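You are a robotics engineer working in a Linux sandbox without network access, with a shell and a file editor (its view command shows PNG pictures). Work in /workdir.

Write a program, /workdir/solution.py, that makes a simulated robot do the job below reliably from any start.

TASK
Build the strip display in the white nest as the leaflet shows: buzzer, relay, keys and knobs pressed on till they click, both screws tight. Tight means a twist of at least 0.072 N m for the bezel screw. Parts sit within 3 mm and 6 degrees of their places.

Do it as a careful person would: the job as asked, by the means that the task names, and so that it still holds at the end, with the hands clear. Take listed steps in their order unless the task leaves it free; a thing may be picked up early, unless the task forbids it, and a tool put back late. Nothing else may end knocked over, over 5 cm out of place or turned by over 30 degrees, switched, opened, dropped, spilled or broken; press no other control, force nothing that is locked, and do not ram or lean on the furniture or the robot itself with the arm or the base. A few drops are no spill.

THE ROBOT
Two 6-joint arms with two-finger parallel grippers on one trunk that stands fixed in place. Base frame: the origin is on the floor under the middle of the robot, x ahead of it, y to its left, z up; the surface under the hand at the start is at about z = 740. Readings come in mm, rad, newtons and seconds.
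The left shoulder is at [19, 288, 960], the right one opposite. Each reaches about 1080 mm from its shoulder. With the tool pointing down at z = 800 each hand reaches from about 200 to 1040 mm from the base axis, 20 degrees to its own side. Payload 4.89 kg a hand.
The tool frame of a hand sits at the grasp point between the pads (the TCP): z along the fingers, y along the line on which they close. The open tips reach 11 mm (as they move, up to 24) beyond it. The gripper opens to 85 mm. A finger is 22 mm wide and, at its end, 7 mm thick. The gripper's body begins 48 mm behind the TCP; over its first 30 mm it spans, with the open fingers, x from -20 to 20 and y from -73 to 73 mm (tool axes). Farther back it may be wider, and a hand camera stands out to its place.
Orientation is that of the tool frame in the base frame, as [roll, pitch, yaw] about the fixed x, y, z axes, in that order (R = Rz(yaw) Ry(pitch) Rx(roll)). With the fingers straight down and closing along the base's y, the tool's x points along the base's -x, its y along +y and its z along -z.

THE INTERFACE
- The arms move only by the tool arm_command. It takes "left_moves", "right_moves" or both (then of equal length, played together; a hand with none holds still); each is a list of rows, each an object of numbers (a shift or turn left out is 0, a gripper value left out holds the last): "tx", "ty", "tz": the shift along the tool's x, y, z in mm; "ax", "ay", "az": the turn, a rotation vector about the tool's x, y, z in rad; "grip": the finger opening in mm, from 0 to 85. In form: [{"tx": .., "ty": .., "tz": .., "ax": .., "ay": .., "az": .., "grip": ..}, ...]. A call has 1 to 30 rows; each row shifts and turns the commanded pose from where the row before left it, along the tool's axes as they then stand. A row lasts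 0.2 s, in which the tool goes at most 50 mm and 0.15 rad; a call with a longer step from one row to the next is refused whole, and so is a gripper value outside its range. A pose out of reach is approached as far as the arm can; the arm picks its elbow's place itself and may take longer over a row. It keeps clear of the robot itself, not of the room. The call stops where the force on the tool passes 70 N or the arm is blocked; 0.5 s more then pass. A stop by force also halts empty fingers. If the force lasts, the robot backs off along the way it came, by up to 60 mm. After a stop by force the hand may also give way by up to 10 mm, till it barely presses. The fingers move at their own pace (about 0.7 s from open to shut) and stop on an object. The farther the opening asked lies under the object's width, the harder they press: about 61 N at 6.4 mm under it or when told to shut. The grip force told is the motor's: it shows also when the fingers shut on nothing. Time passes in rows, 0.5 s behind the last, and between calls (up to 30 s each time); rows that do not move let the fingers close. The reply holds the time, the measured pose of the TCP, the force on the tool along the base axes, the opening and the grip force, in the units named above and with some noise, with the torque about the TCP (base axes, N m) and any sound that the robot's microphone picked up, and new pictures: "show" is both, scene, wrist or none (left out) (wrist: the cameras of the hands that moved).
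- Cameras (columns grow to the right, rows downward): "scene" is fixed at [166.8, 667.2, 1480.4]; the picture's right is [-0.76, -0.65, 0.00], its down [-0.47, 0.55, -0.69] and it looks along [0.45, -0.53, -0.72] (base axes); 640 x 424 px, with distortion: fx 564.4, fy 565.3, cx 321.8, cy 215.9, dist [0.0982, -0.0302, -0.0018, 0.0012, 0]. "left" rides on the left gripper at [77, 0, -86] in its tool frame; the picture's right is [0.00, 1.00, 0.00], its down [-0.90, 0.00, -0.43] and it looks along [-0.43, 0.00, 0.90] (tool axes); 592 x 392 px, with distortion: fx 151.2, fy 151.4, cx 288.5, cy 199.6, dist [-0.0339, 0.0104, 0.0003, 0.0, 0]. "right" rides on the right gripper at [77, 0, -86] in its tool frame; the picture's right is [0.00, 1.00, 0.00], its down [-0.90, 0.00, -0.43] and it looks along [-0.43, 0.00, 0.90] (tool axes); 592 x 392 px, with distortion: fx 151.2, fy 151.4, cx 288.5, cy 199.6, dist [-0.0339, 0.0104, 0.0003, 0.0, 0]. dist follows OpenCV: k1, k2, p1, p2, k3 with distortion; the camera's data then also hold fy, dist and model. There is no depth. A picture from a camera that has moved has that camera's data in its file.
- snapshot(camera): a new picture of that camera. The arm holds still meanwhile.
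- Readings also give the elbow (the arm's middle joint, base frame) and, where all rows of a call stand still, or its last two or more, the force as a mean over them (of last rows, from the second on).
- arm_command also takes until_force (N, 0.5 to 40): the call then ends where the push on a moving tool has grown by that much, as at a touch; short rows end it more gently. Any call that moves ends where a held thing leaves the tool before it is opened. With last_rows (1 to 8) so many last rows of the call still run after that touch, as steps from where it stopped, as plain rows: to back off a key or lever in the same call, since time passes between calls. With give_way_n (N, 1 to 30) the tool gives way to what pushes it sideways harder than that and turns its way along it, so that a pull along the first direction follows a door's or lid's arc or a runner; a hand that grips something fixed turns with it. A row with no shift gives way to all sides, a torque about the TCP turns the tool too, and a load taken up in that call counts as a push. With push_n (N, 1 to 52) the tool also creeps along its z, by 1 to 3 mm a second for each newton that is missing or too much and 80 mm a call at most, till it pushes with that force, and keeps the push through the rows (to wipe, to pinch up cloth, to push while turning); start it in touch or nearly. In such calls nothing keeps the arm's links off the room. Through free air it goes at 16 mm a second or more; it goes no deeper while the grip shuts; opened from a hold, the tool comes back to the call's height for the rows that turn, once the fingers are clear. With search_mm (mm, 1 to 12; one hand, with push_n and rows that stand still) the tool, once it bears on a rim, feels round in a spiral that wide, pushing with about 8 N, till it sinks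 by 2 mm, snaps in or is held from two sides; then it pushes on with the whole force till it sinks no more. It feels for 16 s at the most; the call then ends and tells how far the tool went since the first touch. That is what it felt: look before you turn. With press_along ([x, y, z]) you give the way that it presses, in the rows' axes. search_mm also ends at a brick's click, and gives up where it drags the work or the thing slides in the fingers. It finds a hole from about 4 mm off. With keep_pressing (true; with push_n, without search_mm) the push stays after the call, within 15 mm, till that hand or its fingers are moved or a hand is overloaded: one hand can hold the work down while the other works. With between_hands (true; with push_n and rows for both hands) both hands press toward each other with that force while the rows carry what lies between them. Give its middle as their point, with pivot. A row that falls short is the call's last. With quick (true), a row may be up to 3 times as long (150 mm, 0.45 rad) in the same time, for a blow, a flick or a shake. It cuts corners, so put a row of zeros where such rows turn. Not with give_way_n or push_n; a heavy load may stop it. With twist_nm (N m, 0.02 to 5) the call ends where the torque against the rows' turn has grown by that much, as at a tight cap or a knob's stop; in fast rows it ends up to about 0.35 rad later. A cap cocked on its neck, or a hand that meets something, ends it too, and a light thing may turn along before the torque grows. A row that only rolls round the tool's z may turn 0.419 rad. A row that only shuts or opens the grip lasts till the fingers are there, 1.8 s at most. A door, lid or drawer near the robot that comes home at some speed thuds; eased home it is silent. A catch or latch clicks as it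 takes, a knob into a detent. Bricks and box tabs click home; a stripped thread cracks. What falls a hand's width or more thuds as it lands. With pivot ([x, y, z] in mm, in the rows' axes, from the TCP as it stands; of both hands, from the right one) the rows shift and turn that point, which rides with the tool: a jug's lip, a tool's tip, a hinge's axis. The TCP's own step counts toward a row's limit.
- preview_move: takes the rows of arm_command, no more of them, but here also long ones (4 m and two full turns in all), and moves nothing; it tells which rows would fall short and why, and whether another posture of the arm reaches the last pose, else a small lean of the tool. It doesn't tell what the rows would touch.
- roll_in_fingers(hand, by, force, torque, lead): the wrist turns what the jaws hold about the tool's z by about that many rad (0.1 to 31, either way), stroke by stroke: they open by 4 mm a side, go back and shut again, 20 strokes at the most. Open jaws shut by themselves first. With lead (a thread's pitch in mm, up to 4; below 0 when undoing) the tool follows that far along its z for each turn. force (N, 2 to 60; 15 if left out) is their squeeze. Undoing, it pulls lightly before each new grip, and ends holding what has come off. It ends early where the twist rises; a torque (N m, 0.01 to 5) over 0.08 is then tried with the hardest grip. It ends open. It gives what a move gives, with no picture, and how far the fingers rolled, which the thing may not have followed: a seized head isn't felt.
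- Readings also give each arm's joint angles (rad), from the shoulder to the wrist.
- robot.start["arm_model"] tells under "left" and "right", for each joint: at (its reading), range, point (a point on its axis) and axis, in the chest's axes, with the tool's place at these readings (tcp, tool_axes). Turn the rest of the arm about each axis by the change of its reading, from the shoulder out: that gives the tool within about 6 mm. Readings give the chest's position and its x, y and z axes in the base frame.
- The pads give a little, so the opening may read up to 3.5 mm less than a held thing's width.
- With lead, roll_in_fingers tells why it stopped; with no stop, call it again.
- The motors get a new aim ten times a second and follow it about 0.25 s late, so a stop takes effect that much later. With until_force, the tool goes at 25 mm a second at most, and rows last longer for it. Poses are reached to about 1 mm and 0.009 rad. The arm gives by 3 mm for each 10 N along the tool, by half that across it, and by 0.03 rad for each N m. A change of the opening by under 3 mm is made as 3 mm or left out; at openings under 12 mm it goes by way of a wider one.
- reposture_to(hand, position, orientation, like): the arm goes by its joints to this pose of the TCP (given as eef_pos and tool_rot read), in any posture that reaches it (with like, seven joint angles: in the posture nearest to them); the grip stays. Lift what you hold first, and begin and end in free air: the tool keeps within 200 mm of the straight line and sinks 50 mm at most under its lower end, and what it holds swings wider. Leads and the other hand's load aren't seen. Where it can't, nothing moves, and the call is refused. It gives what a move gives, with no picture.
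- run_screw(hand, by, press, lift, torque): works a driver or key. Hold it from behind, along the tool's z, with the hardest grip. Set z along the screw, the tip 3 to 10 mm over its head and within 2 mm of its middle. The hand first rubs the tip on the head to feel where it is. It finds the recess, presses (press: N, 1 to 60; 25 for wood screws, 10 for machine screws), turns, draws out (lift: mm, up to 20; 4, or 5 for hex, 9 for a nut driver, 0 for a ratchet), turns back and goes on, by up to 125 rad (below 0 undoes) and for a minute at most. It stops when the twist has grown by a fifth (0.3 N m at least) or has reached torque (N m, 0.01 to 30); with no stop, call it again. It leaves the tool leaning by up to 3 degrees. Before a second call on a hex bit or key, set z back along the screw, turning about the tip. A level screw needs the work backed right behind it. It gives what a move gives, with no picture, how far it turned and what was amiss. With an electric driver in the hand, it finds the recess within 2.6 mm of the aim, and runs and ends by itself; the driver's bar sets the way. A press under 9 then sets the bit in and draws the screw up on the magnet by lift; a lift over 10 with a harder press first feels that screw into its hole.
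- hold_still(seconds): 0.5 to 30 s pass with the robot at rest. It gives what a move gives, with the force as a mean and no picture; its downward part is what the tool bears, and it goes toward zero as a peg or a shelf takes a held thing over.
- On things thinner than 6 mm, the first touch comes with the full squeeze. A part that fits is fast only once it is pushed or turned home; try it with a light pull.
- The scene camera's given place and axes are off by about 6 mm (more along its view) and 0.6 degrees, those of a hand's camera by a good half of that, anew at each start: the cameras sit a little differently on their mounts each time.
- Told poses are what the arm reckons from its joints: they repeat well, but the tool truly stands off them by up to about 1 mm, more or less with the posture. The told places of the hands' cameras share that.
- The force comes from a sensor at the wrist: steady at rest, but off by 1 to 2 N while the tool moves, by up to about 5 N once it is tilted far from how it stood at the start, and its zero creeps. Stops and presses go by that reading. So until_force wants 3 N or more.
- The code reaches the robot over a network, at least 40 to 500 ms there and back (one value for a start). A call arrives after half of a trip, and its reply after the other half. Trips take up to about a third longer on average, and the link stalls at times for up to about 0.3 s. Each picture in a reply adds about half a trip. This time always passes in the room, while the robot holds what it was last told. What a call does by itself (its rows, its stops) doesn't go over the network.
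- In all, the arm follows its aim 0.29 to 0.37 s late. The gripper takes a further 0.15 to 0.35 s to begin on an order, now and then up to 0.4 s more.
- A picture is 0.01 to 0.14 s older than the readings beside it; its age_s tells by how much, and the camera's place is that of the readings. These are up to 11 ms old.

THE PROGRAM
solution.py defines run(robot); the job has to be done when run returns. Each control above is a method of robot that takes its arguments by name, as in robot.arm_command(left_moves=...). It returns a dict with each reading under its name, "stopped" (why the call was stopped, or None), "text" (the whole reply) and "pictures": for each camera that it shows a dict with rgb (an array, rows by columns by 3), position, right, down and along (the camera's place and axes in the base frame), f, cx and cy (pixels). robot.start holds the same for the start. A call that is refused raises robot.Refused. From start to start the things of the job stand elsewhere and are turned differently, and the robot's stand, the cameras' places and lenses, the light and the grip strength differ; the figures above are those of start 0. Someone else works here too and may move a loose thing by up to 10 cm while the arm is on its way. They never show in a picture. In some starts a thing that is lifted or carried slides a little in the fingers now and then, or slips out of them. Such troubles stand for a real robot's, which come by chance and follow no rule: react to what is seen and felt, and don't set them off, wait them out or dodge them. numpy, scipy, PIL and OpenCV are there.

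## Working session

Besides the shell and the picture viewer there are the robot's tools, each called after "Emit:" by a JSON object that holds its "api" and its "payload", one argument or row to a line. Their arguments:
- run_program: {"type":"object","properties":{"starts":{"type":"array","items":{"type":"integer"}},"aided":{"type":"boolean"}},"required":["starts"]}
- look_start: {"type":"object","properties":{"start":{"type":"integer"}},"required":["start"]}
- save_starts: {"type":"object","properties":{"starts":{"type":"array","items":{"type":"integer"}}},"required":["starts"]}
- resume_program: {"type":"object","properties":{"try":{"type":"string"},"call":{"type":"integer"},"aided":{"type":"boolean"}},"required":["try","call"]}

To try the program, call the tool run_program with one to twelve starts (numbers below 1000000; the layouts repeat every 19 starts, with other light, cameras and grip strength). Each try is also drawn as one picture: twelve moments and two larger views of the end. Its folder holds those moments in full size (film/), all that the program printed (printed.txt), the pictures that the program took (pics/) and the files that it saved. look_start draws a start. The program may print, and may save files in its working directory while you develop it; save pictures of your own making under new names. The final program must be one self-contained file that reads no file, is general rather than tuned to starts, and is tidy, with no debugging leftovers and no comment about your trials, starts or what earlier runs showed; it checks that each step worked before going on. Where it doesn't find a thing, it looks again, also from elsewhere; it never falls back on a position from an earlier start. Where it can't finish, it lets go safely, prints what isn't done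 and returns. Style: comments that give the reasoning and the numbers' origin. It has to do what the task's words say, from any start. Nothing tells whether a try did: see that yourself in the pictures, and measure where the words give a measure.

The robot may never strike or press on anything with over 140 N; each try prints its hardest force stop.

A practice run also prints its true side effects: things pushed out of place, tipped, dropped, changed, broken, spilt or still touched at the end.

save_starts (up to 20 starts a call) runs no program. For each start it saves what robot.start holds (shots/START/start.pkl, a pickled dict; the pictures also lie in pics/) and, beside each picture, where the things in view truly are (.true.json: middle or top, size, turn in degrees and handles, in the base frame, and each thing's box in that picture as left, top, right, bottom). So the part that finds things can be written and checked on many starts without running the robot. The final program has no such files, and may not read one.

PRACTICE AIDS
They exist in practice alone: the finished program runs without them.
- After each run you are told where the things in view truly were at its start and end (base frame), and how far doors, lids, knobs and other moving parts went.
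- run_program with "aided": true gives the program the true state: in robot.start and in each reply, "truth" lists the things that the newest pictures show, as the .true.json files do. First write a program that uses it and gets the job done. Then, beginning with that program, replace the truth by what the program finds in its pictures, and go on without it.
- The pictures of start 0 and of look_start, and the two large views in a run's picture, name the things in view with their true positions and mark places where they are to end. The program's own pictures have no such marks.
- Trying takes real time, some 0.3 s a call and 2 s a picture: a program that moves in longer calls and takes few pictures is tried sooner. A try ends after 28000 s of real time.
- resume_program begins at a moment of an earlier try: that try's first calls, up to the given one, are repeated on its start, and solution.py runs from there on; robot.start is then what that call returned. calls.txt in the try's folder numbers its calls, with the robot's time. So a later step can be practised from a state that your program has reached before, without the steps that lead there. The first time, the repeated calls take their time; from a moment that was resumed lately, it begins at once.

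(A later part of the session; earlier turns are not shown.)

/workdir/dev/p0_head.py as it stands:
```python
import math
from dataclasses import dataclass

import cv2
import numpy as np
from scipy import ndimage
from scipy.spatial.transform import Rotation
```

View /workdir/tmp/o.png

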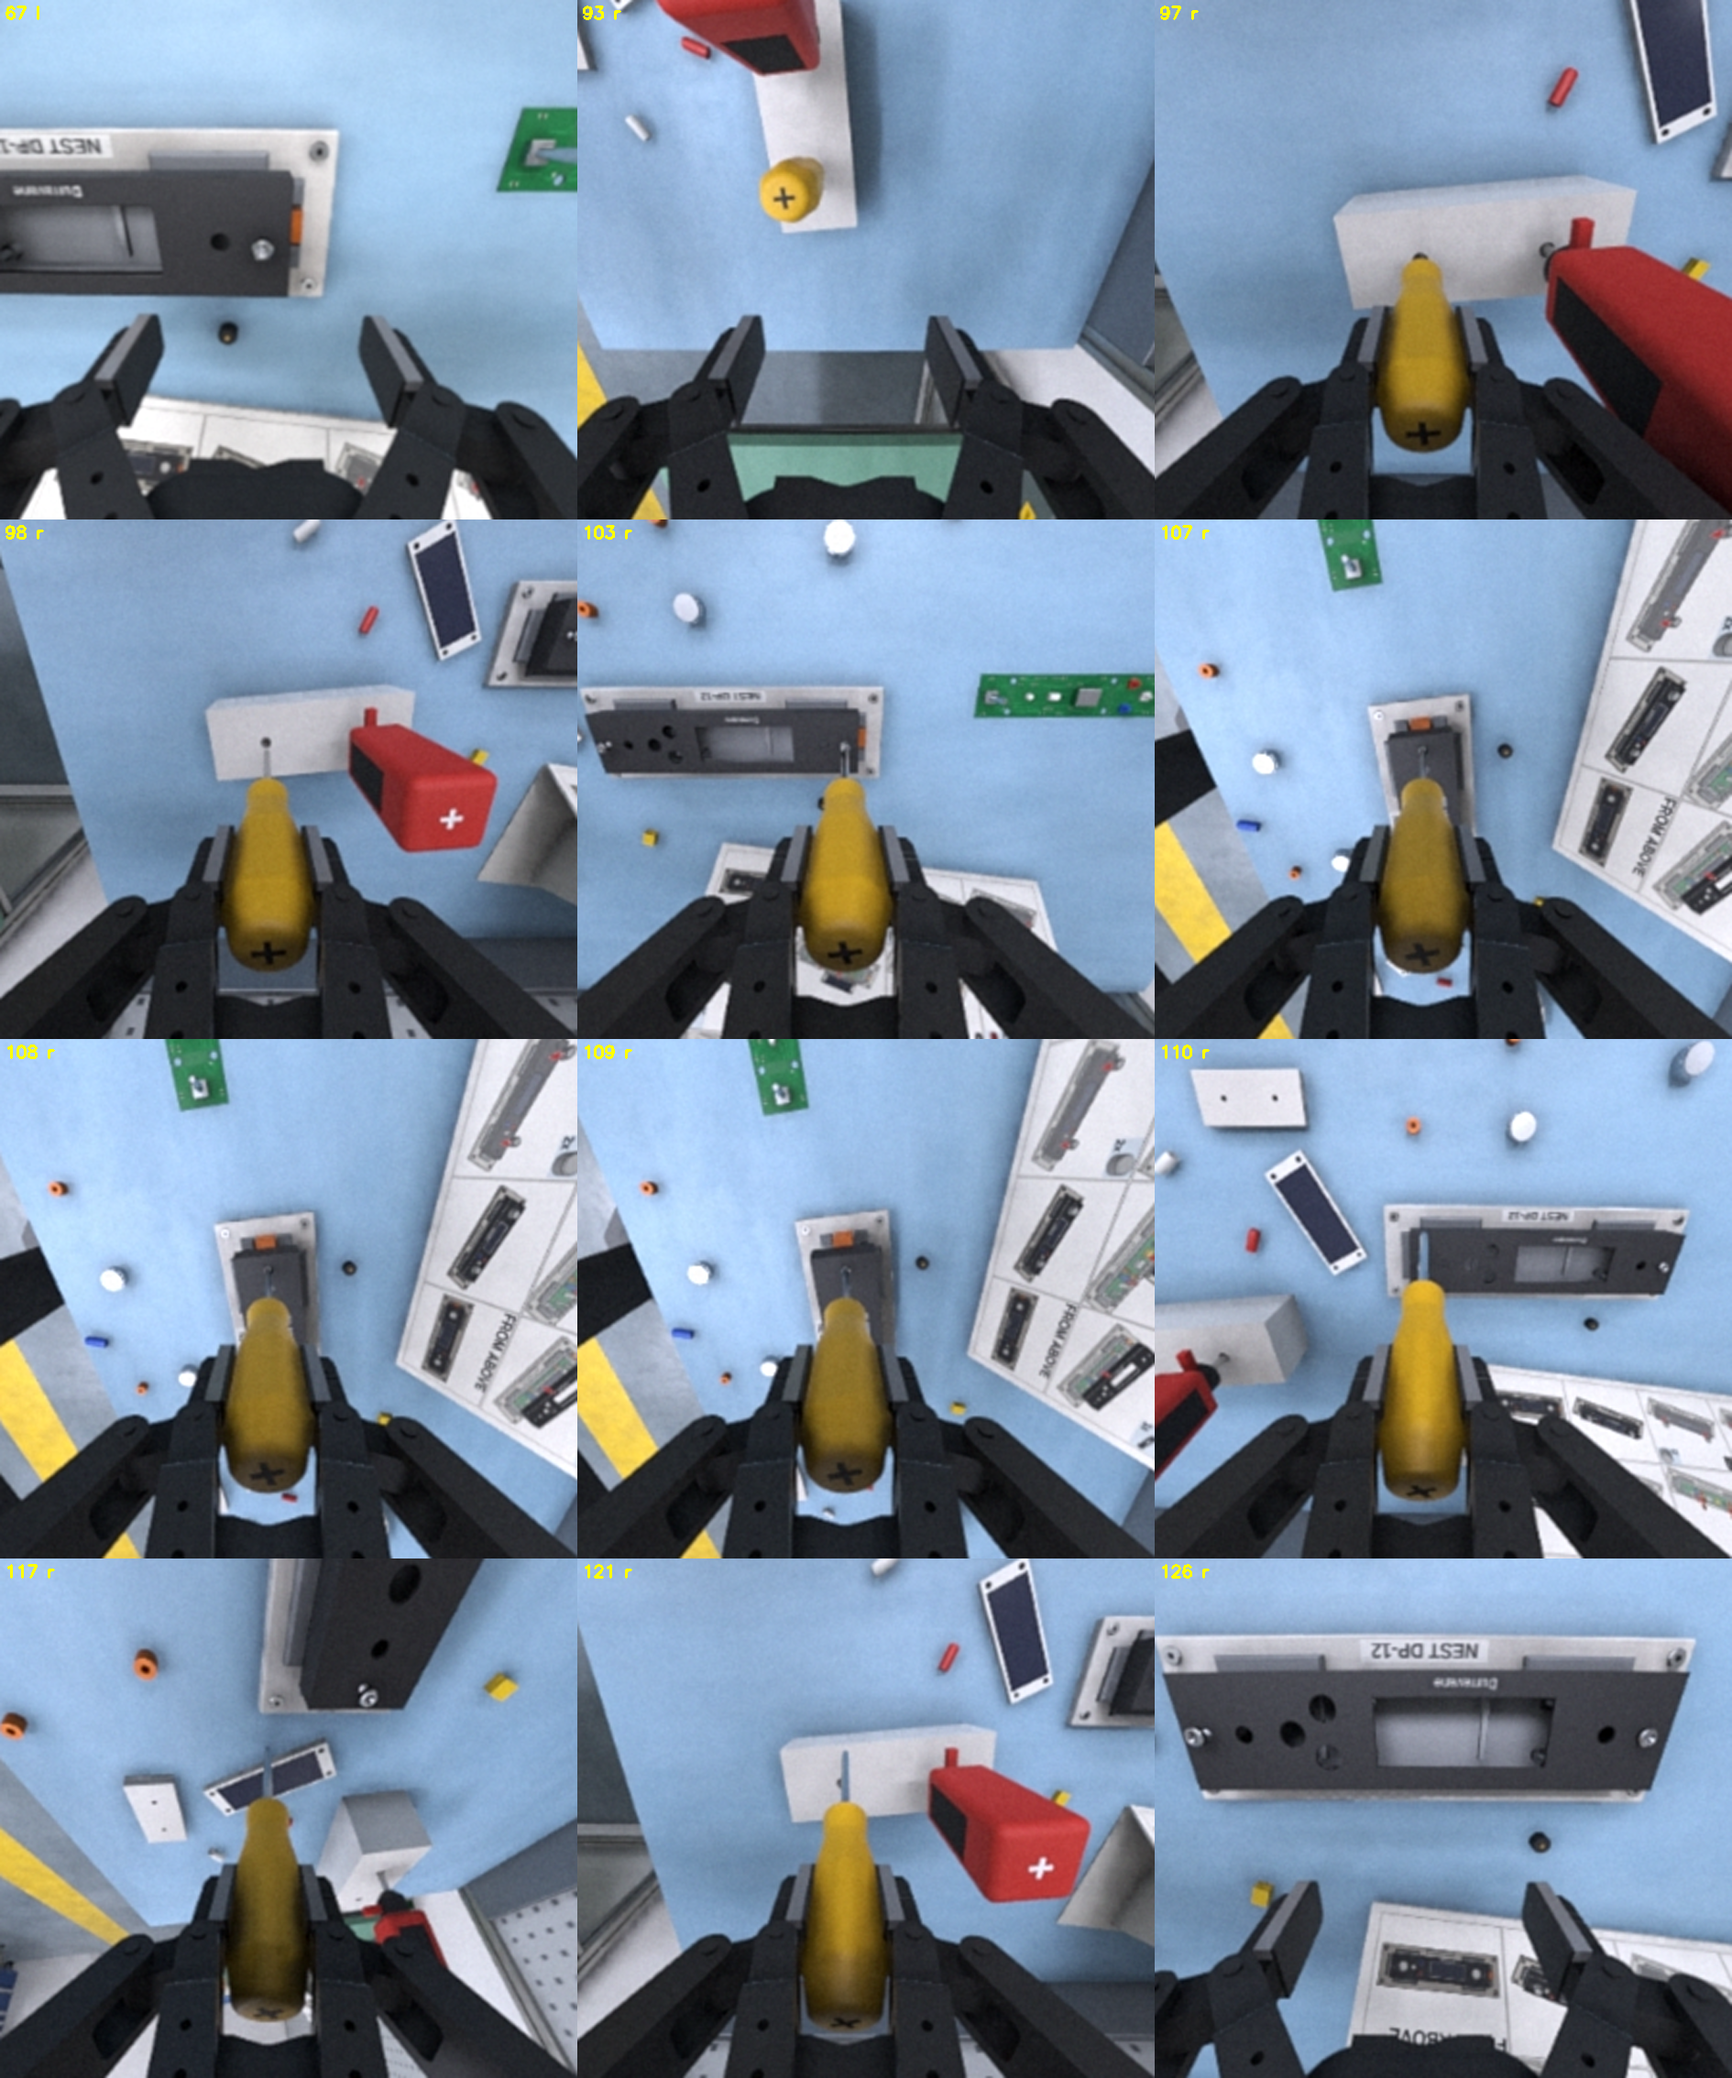

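```bash
cd /workdir && ls -la . dev runs && cat mk.sh
```

```text
.:
total 88
drwxr-xr-x  8 agent agent  4096 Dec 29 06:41 .
drwxr-xr-x 22 root  root   4096 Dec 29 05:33 ..
drwxr-xr-x  2 agent agent  4096 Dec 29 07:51 dev
-rwxr-xr-x  1 agent agent   290 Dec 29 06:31 mk.sh
drwxr-xr-x  2 agent agent  4096 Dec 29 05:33 pics
drwxr-xr-x 23 agent agent  4096 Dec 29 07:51 runs
drwxr-xr-x 20 agent agent  4096 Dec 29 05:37 shots
-rw-r--r--  1 agent agent 33115 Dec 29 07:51 solution.py
drwxr-xr-x  3 agent agent  4096 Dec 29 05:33 start0
-rw-r--r--  1 agent agent   927 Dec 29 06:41 tc.py
drwxr-xr-x  2 agent agent  4096 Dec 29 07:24 tmp
-rw-r--r--  1 agent agent   807 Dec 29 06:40 tv.py

dev:
total 120
drwxr-xr-x 2 agent agent  4096 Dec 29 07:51 .
drwxr-xr-x 8 agent agent  4096 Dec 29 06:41 ..
-rw-r--r-- 1 agent agent  1987 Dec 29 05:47 base0.py
-rw-r--r-- 1 agent agent  2298 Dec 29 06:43 dbg.py
-rw-r--r-- 1 agent agent  1482 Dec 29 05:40 geo.py
-rw-r--r-- 1 agent agent  4522 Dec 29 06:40 off.py
-rw-r--r-- 1 agent agent   150 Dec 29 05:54 p0_head.py
-rw-r--r-- 1 agent agent 12034 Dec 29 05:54 p1_vision.py
-rw-r--r-- 1 agent agent  3332 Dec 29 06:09 p2_parts.py
-rw-r--r-- 1 agent agent  6866 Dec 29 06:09 p3_arm.py
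-rw-r--r-- 1 agent agent  4476 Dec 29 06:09 x1.py
-rw-r--r-- 1 agent agent  4879 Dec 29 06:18 x2.py
-rw-r--r-- 1 agent agent  5016 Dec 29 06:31 x3.py
-rw-r--r-- 1 agent agent  5415 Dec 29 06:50 x4.py
-rw-r--r-- 1 agent agent  6215 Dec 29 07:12 x5.py
-rw-r--r-- 1 agent agent  3055 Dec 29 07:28 x6.py
-rw-r--r-- 1 agent agent  4465 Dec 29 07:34 x7.py
-rw-r--r-- 1 agent agent  4621 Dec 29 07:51 x8.py
-rw-r--r-- 1 agent agent  3754 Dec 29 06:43 xlib.py

runs:
total 92
drwxr-xr-x 23 agent agent 4096 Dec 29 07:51 .
drwxr-xr-x  8 agent agent 4096 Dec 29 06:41 ..
drwxr-xr-x  4 agent agent 4096 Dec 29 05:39 002_start0
drwxr-xr-x  4 agent agent 4096 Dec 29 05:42 003_start0
drwxr-xr-x  4 agent agent 4096 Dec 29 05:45 004_start0
drwxr-xr-x  4 agent agent 4096 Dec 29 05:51 005_start0
drwxr-xr-x  4 agent agent 4096 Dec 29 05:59 006_start0
drwxr-xr-x  4 agent agent 4096 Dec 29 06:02 007_start0
drwxr-xr-x  4 agent agent 4096 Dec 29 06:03 008_start0
drwxr-xr-x  4 agent agent 4096 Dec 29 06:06 009_start0
drwxr-xr-x  4 agent agent 4096 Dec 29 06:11 010_start0
drwxr-xr-x  4 agent agent 4096 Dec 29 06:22 011_start0
drwxr-xr-x  4 agent agent 4096 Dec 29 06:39 012_start0
drwxr-xr-x  4 agent agent 4096 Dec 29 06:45 013_start0
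drwxr-xr-x  4 agent agent 4096 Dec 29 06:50 014_start0
drwxr-xr-x  4 agent agent 4096 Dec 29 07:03 015_start0
drwxr-xr-x  4 agent agent 4096 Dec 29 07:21 016_start0
drwxr-xr-x  4 agent agent 4096 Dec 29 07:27 017_start0
drwxr-xr-x  4 agent agent 4096 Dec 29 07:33 018_start0
drwxr-xr-x  4 agent agent 4096 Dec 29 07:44 019_start0
drwxr-xr-x  4 agent agent 4096 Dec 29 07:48 020_start0
drwxr-xr-x  4 agent agent 4096 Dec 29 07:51 021_start0
drwxr-xr-x  4 agent agent 4096 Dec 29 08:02 022_start0
#!/bin/bash
# usage: [R=run:call] mk.sh files...
cd /workdir/dev; cat p0_head.py p1_vision.py p2_parts.py p3_arm.py dbg.py "$@" > ../solution.py
if [ -n "$R" ]; then A="'${R%:*}',${R#*:}"; else A="None"; fi
printf '\n_run=run\ndef run(robot): _run(Tape(robot,%s))\n' "$A" >> ../solution.py
```

```bash
cd /workdir && cat dev/p0_head.py dev/p1_vision.py
```

```text
import math
from dataclasses import dataclass

import cv2
import numpy as np
from scipy import ndimage
from scipy.spatial.transform import Rotation


# ----------------------------------------------------------------------------------------------
# Rigid motions (4 x 4, mm)
# ----------------------------------------------------------------------------------------------

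def frame(shift=(0, 0, 0), turn=(0, 0, 0)):
    """The motion with that shift and that rotation vector."""
    T = np.eye(4)
    T[:3, :3] = cv2.Rodrigues(np.array(turn, float))[0]
    T[:3, 3] = shift
    return T


def at(x=0.0, y=0.0, z=0.0, yaw=0.0):
    return frame((x, y, z), (0, 0, yaw))


def inv(T):
    out = np.eye(4)
    out[:3, :3] = T[:3, :3].T
    out[:3, 3] = -T[:3, :3].T @ T[:3, 3]
    return out


def apply(T, points):
    return np.asarray(points, float) @ T[:3, :3].T + T[:3, 3]


def rotvec(T):
    return Rotation.from_matrix(T[:3, :3]).as_rotvec()


def heading(v):
    return math.atan2(v[1], v[0])


def wrap(angle, period=2 * math.pi):
    return (angle + period / 2) % period - period / 2


def unit(v):
    v = np.asarray(v, float)
    return v / np.maximum(np.linalg.norm(v, axis=-1, keepdims=True), 1e-9)


def shifted(T, shift):
    """T moved along the base axes."""
    out = T.copy()
    out[:3, 3] += shift
    return out


# ----------------------------------------------------------------------------------------------
# Pictures
# ----------------------------------------------------------------------------------------------

class View:
    """A picture with its lens and the camera's pose (axes: right, down, along)."""

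    def __init__(self, picture, tool=None, gap=None):
        self.rgb = np.ascontiguousarray(picture["rgb"][..., :3]).astype(np.float32)
        self.focal = np.array([picture["f"], picture.get("fy", picture["f"])], float)
        self.centre = np.array([picture["cx"], picture["cy"]], float)
        self.dist = np.array(picture.get("dist", np.zeros(5)), float)
        u, _, vt = np.linalg.svd(np.array([picture["right"], picture["down"], picture["along"]], float).T)
        self.pose = np.eye(4)
        self.pose[:3, :3] = u @ vt
        self.pose[:3, 3] = picture["position"]
        self.tool, self.gap = tool, gap

    def pixels(self, q):
        """Pixels of points given in the camera's axes."""
        z = np.maximum(q[..., 2], 1e-3)
        x, y = np.clip(q[..., 0] / z, -4, 4), np.clip(q[..., 1] / z, -4, 4)
        k1, k2, p1, p2, k3 = self.dist
        r2 = x * x + y * y
        k = 1 + r2 * (k1 + r2 * (k2 + r2 * k3))
        bent = np.stack([x * k + 2 * p1 * x * y + p2 * (r2 + 2 * x * x),
                         y * k + p1 * (r2 + 2 * y * y) + 2 * p2 * x * y], -1)
        return bent * self.focal + self.centre

    def project(self, points):
        return self.pixels(apply(inv(self.pose), points))

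    def inside(self, uv, margin=0):
        h, w = self.rgb.shape[:2]
        return ((uv[..., 0] >= margin) & (uv[..., 0] <= w - 1 - margin)
                & (uv[..., 1] >= margin) & (uv[..., 1] <= h - 1 - margin))

    def sample(self, uv, smooth=cv2.INTER_LINEAR):
        """Colours at an array of pixels (one or two axes before the last)."""
        grid = np.asarray(uv, np.float32)
        flat = grid if grid.ndim == 3 else grid.reshape(-1, 1, 2)
        out = cv2.remap(self.rgb, flat, None, smooth, borderMode=cv2.BORDER_REPLICATE)
        return out.reshape(grid.shape[:-1] + (3,))


# ----------------------------------------------------------------------------------------------
# Shapes, and fitting their edges to pictures
# ----------------------------------------------------------------------------------------------

class Shape:
    """A part as boxes and upright cylinders, with the edges that show on it."""

    def __init__(self, step=3.0):
        self.step = step
        self.points, self.tangents, self.signs = np.zeros((0, 3)), np.zeros((0, 3)), np.zeros(0)
        self.boxes, self.cylinders, self.outlines = [], [], []

    def _add(self, points, tangents, sign):
        self.points = np.vstack([self.points, points])
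        self.tangents = np.vstack([self.tangents, tangents])
        self.signs = np.r_[self.signs, np.full(len(points), sign)]
        return self

    def line(self, a, b, sign=0):
        """sign: 0 for any step in colour, 1 for a thin bright line."""
        a, b = np.array(a, float), np.array(b, float)
        n = max(1, round(np.linalg.norm(b - a) / self.step - 0.4))
        return self._add(a + np.outer((np.arange(n) + 1) / (n + 1), b - a), np.tile(unit(b - a), (n, 1)), sign)

    def rect(self, x, y, z, length, width, sign=0):
        corners = [(x + i * length / 2, y + j * width / 2, z) for i, j in ((-1, -1), (1, -1), (1, 1), (-1, 1))]
        for i in range(4):
            self.line(corners[i], corners[(i + 1) % 4], sign)
        return self

    def circle(self, x, y, z, radius):
        n = 4 * max(2, round(math.pi / 2 * radius / self.step))
        a = np.arange(n) * 2 * math.pi / n
        return self._add(np.c_[x + radius * np.cos(a), y + radius * np.sin(a), np.full(n, z)],
                         np.c_[-np.sin(a), np.cos(a), np.zeros(n)], 0)

    def box(self, x, y, z0, z1, length, width, edges="top"):
        self.boxes.append([x - length / 2, y - width / 2, z0, x + length / 2, y + width / 2, z1])
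        if "top" in edges:
            self.rect(x, y, z1, length, width)
        if "foot" in edges:
            self.rect(x, y, z0, length, width)
        if "side" in edges:
            for i in (-1, 1):
                for j in (-1, 1):
                    corner = (x + i * length / 2, y + j * width / 2)
                    self.line((*corner, z0), (*corner, z1))
        return self

    def cylinder(self, x, y, z0, z1, radius, edges="top"):
        self.cylinders.append([x, y, z0, z1, radius])
        if "top" in edges:
            self.circle(x, y, z1, radius)
        if "foot" in edges:
            self.circle(x, y, z0, radius)
        if "side" in edges:
            self.outlines.append((x, y, z0, z1, radius))
        return self

    def edges(self, eye):
        """Points, tangents and kinds of the edges, with the cylinders' outlines as seen from eye."""
        extra = Shape(self.step)
        for x, y, z0, z1, radius in self.outlines:
            far = math.hypot(eye[0] - x, eye[1] - y)
            if far > 3 * radius:
                for side in (-1, 1):
                    a = heading((eye[0] - x, eye[1] - y)) + side * math.acos(radius / far)
                    foot = (x + radius * math.cos(a), y + radius * math.sin(a))
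                    extra.line((*foot, z0), (*foot, z1))
        return (np.vstack([self.points, extra.points]), np.vstack([self.tangents, extra.tangents]),
                np.r_[self.signs, extra.signs])

    def hides(self, points, eye, grow=-0.03):
        """Which points (all in the shape's axes) lie behind its solids, these grown by so many mm."""
        d = eye - points
        d = np.where(np.abs(d) < 1e-6, 1e-6, d)
        hidden = np.zeros(len(points), bool)
        for box in self.boxes:
            t0, t1 = (np.array(box[:3]) - grow - points) / d, (np.array(box[3:]) + grow - points) / d
            hidden |= np.maximum(np.minimum(t0, t1).max(1), 0) < np.minimum(np.maximum(t0, t1).min(1), 1)
        flat = (d[:, :2] ** 2).sum(1)
        for x, y, z0, z1, radius in self.cylinders:
            o = points[:, :2] - (x, y)
            mid = -(o * d[:, :2]).sum(1) / flat
            half = np.sqrt(np.maximum(mid ** 2 - ((o ** 2).sum(1) - (radius + grow) ** 2) / flat, 0))
            t0, t1 = (z0 - grow - points[:, 2]) / d[:, 2], (z1 + grow - points[:, 2]) / d[:, 2]
            hidden |= (np.maximum(np.maximum(mid - half, np.minimum(t0, t1)), 0)
                       < np.minimum(np.minimum(mid + half, np.maximum(t0, t1)), 1))
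        return hidden


def seen_edges(view, shape, to_camera, covers):
    """The shape's edge points that the picture shows. covers: (shape, its pose in the camera's axes)."""
    eye = inv(to_camera)[:3, 3]
    points, tangents, signs = shape.edges(eye)
    q = apply(to_camera, points)
    uv = view.pixels(q)
    along = view.pixels(apply(to_camera, points + 0.1 * tangents)) - uv
    keep = (q[:, 2] > 10) & view.inside(uv, 6) & ~shape.hides(points, eye)
    keep &= np.linalg.norm(along, axis=1) > 0.03 * view.focal[0] / np.maximum(q[:, 2], 10)
    for cover, pose in covers:
        back = inv(pose)
        keep &= ~cover.hides(apply(back, q), back[:3, 3], 1.2)
    along = unit(along)
    return np.flatnonzero(keep), points[keep], uv[keep], np.c_[-along[keep, 1], along[keep, 0]], signs[keep]


def find_edges(view, uv, normals, signs, reach):
    """How far along each normal, within reach pixels, the edge lies, and how strong it is."""
    if not len(uv):
        return np.zeros(0), np.zeros(0)
    s = np.arange(-reach - 3, reach + 3.01, 0.25)
    grid = uv[:, None] + s[None, :, None] * normals[:, None]
    along = np.c_[normals[:, 1], -normals[:, 0]][:, None]
    profile = sum(view.sample(grid + k * along, cv2.INTER_CUBIC) for k in (-0.8, 0, 0.8)) / 3
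    slope = 4 * ndimage.gaussian_filter1d(profile, 2.0, axis=1, order=1)
    ridge = -16 * ndimage.gaussian_filter1d(profile.mean(2), 3.2, axis=1, order=2)
    strength = np.where(signs[:, None] == 1, 2 * ridge, np.sqrt((slope ** 2).mean(2)))
    peak = np.zeros_like(strength, bool)
    peak[:, 1:-1] = (strength[:, 1:-1] >= strength[:, :-2]) & (strength[:, 1:-1] > strength[:, 2:])
    # Of several edges in reach, a strong and near one is taken.
    score = np.where(peak & (np.abs(s) <= reach), np.sqrt(np.maximum(strength, 0)) * np.exp(-(s / reach) ** 2), 0)
    best, rows = np.clip(score.argmax(1), 1, len(s) - 2), np.arange(len(uv))
    left, top, right = (strength[rows, best + k] for k in (-1, 0, 1))
    offset = s[best] + 0.125 * (left - right) / np.minimum(left - 2 * top + right, -1e-6)
    found = score[rows, best] > 0
    return np.where(found, offset, 0), np.where(found, top, 0)


@dataclass
class Fit:
    values: np.ndarray
    spread: np.ndarray      # of each value, from the scatter of the edges
    share: float            # of the edge points in view, those found within a pixel
    count: int              # edge points in view


def fit(scene, sigma, reaches=(6, 4, 2.5, 1.5, 1.5)):
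    """Finds the values (start: zeros, expected size: sigma) that lay the shapes' edges on the pictures'.

    scene(values) lists (view, shape, the shape's pose in the camera's axes, covers)."""
    sigma = np.array(sigma, float)
    x = np.zeros(len(sigma))
    info, share, count = np.diag(sigma ** -2.0), 0.0, 0
    for reach in reaches:
        marks, strengths = [], []
        for view, shape, pose, covers in scene(x):
            _, points, uv, normals, signs = seen_edges(view, shape, pose, covers)
            offset, strength = find_edges(view, uv, normals, signs, reach)
            marks.append((points, normals, uv + offset[:, None] * normals))
            strengths.append(strength)
        strength = np.concatenate(strengths)
        count = len(strength)
        if count < 4:
            return Fit(x, sigma, 0.0, count)

        def misses(values):
            return np.concatenate([((view.pixels(apply(pose, points)) - goal) * normals).sum(1)
                                   for (view, _, pose, _), (points, normals, goal) in zip(scene(values), marks)])

        r = misses(x)
        J = np.array([(misses(x + 1e-4 * np.eye(len(x))[i]) - r) / 1e-4 for i in range(len(x))]).T
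        # The grain makes slopes of about 2 grey levels a pixel; an edge is placed to about 0.4 pixel.
        trust = np.clip((strength - 2) / 6, 0, 1) / 0.4 ** 2
        step = np.zeros(len(x))
        for scale in (reach, reach / 2, reach / 3, reach / 4, reach / 4):
            w = trust / (1 + ((r + J @ step) / scale) ** 2)
            info = J.T @ (J * w[:, None]) + np.diag(sigma ** -2.0)
            step = -np.linalg.solve(info, J.T @ (w * r) + x / sigma ** 2)
        x = x + step
        share = float(np.mean((np.abs(r + J @ step) < 1) & (strength > 3)))
    return Fit(x, np.sqrt(np.diag(np.linalg.inv(info))), share, count)
```

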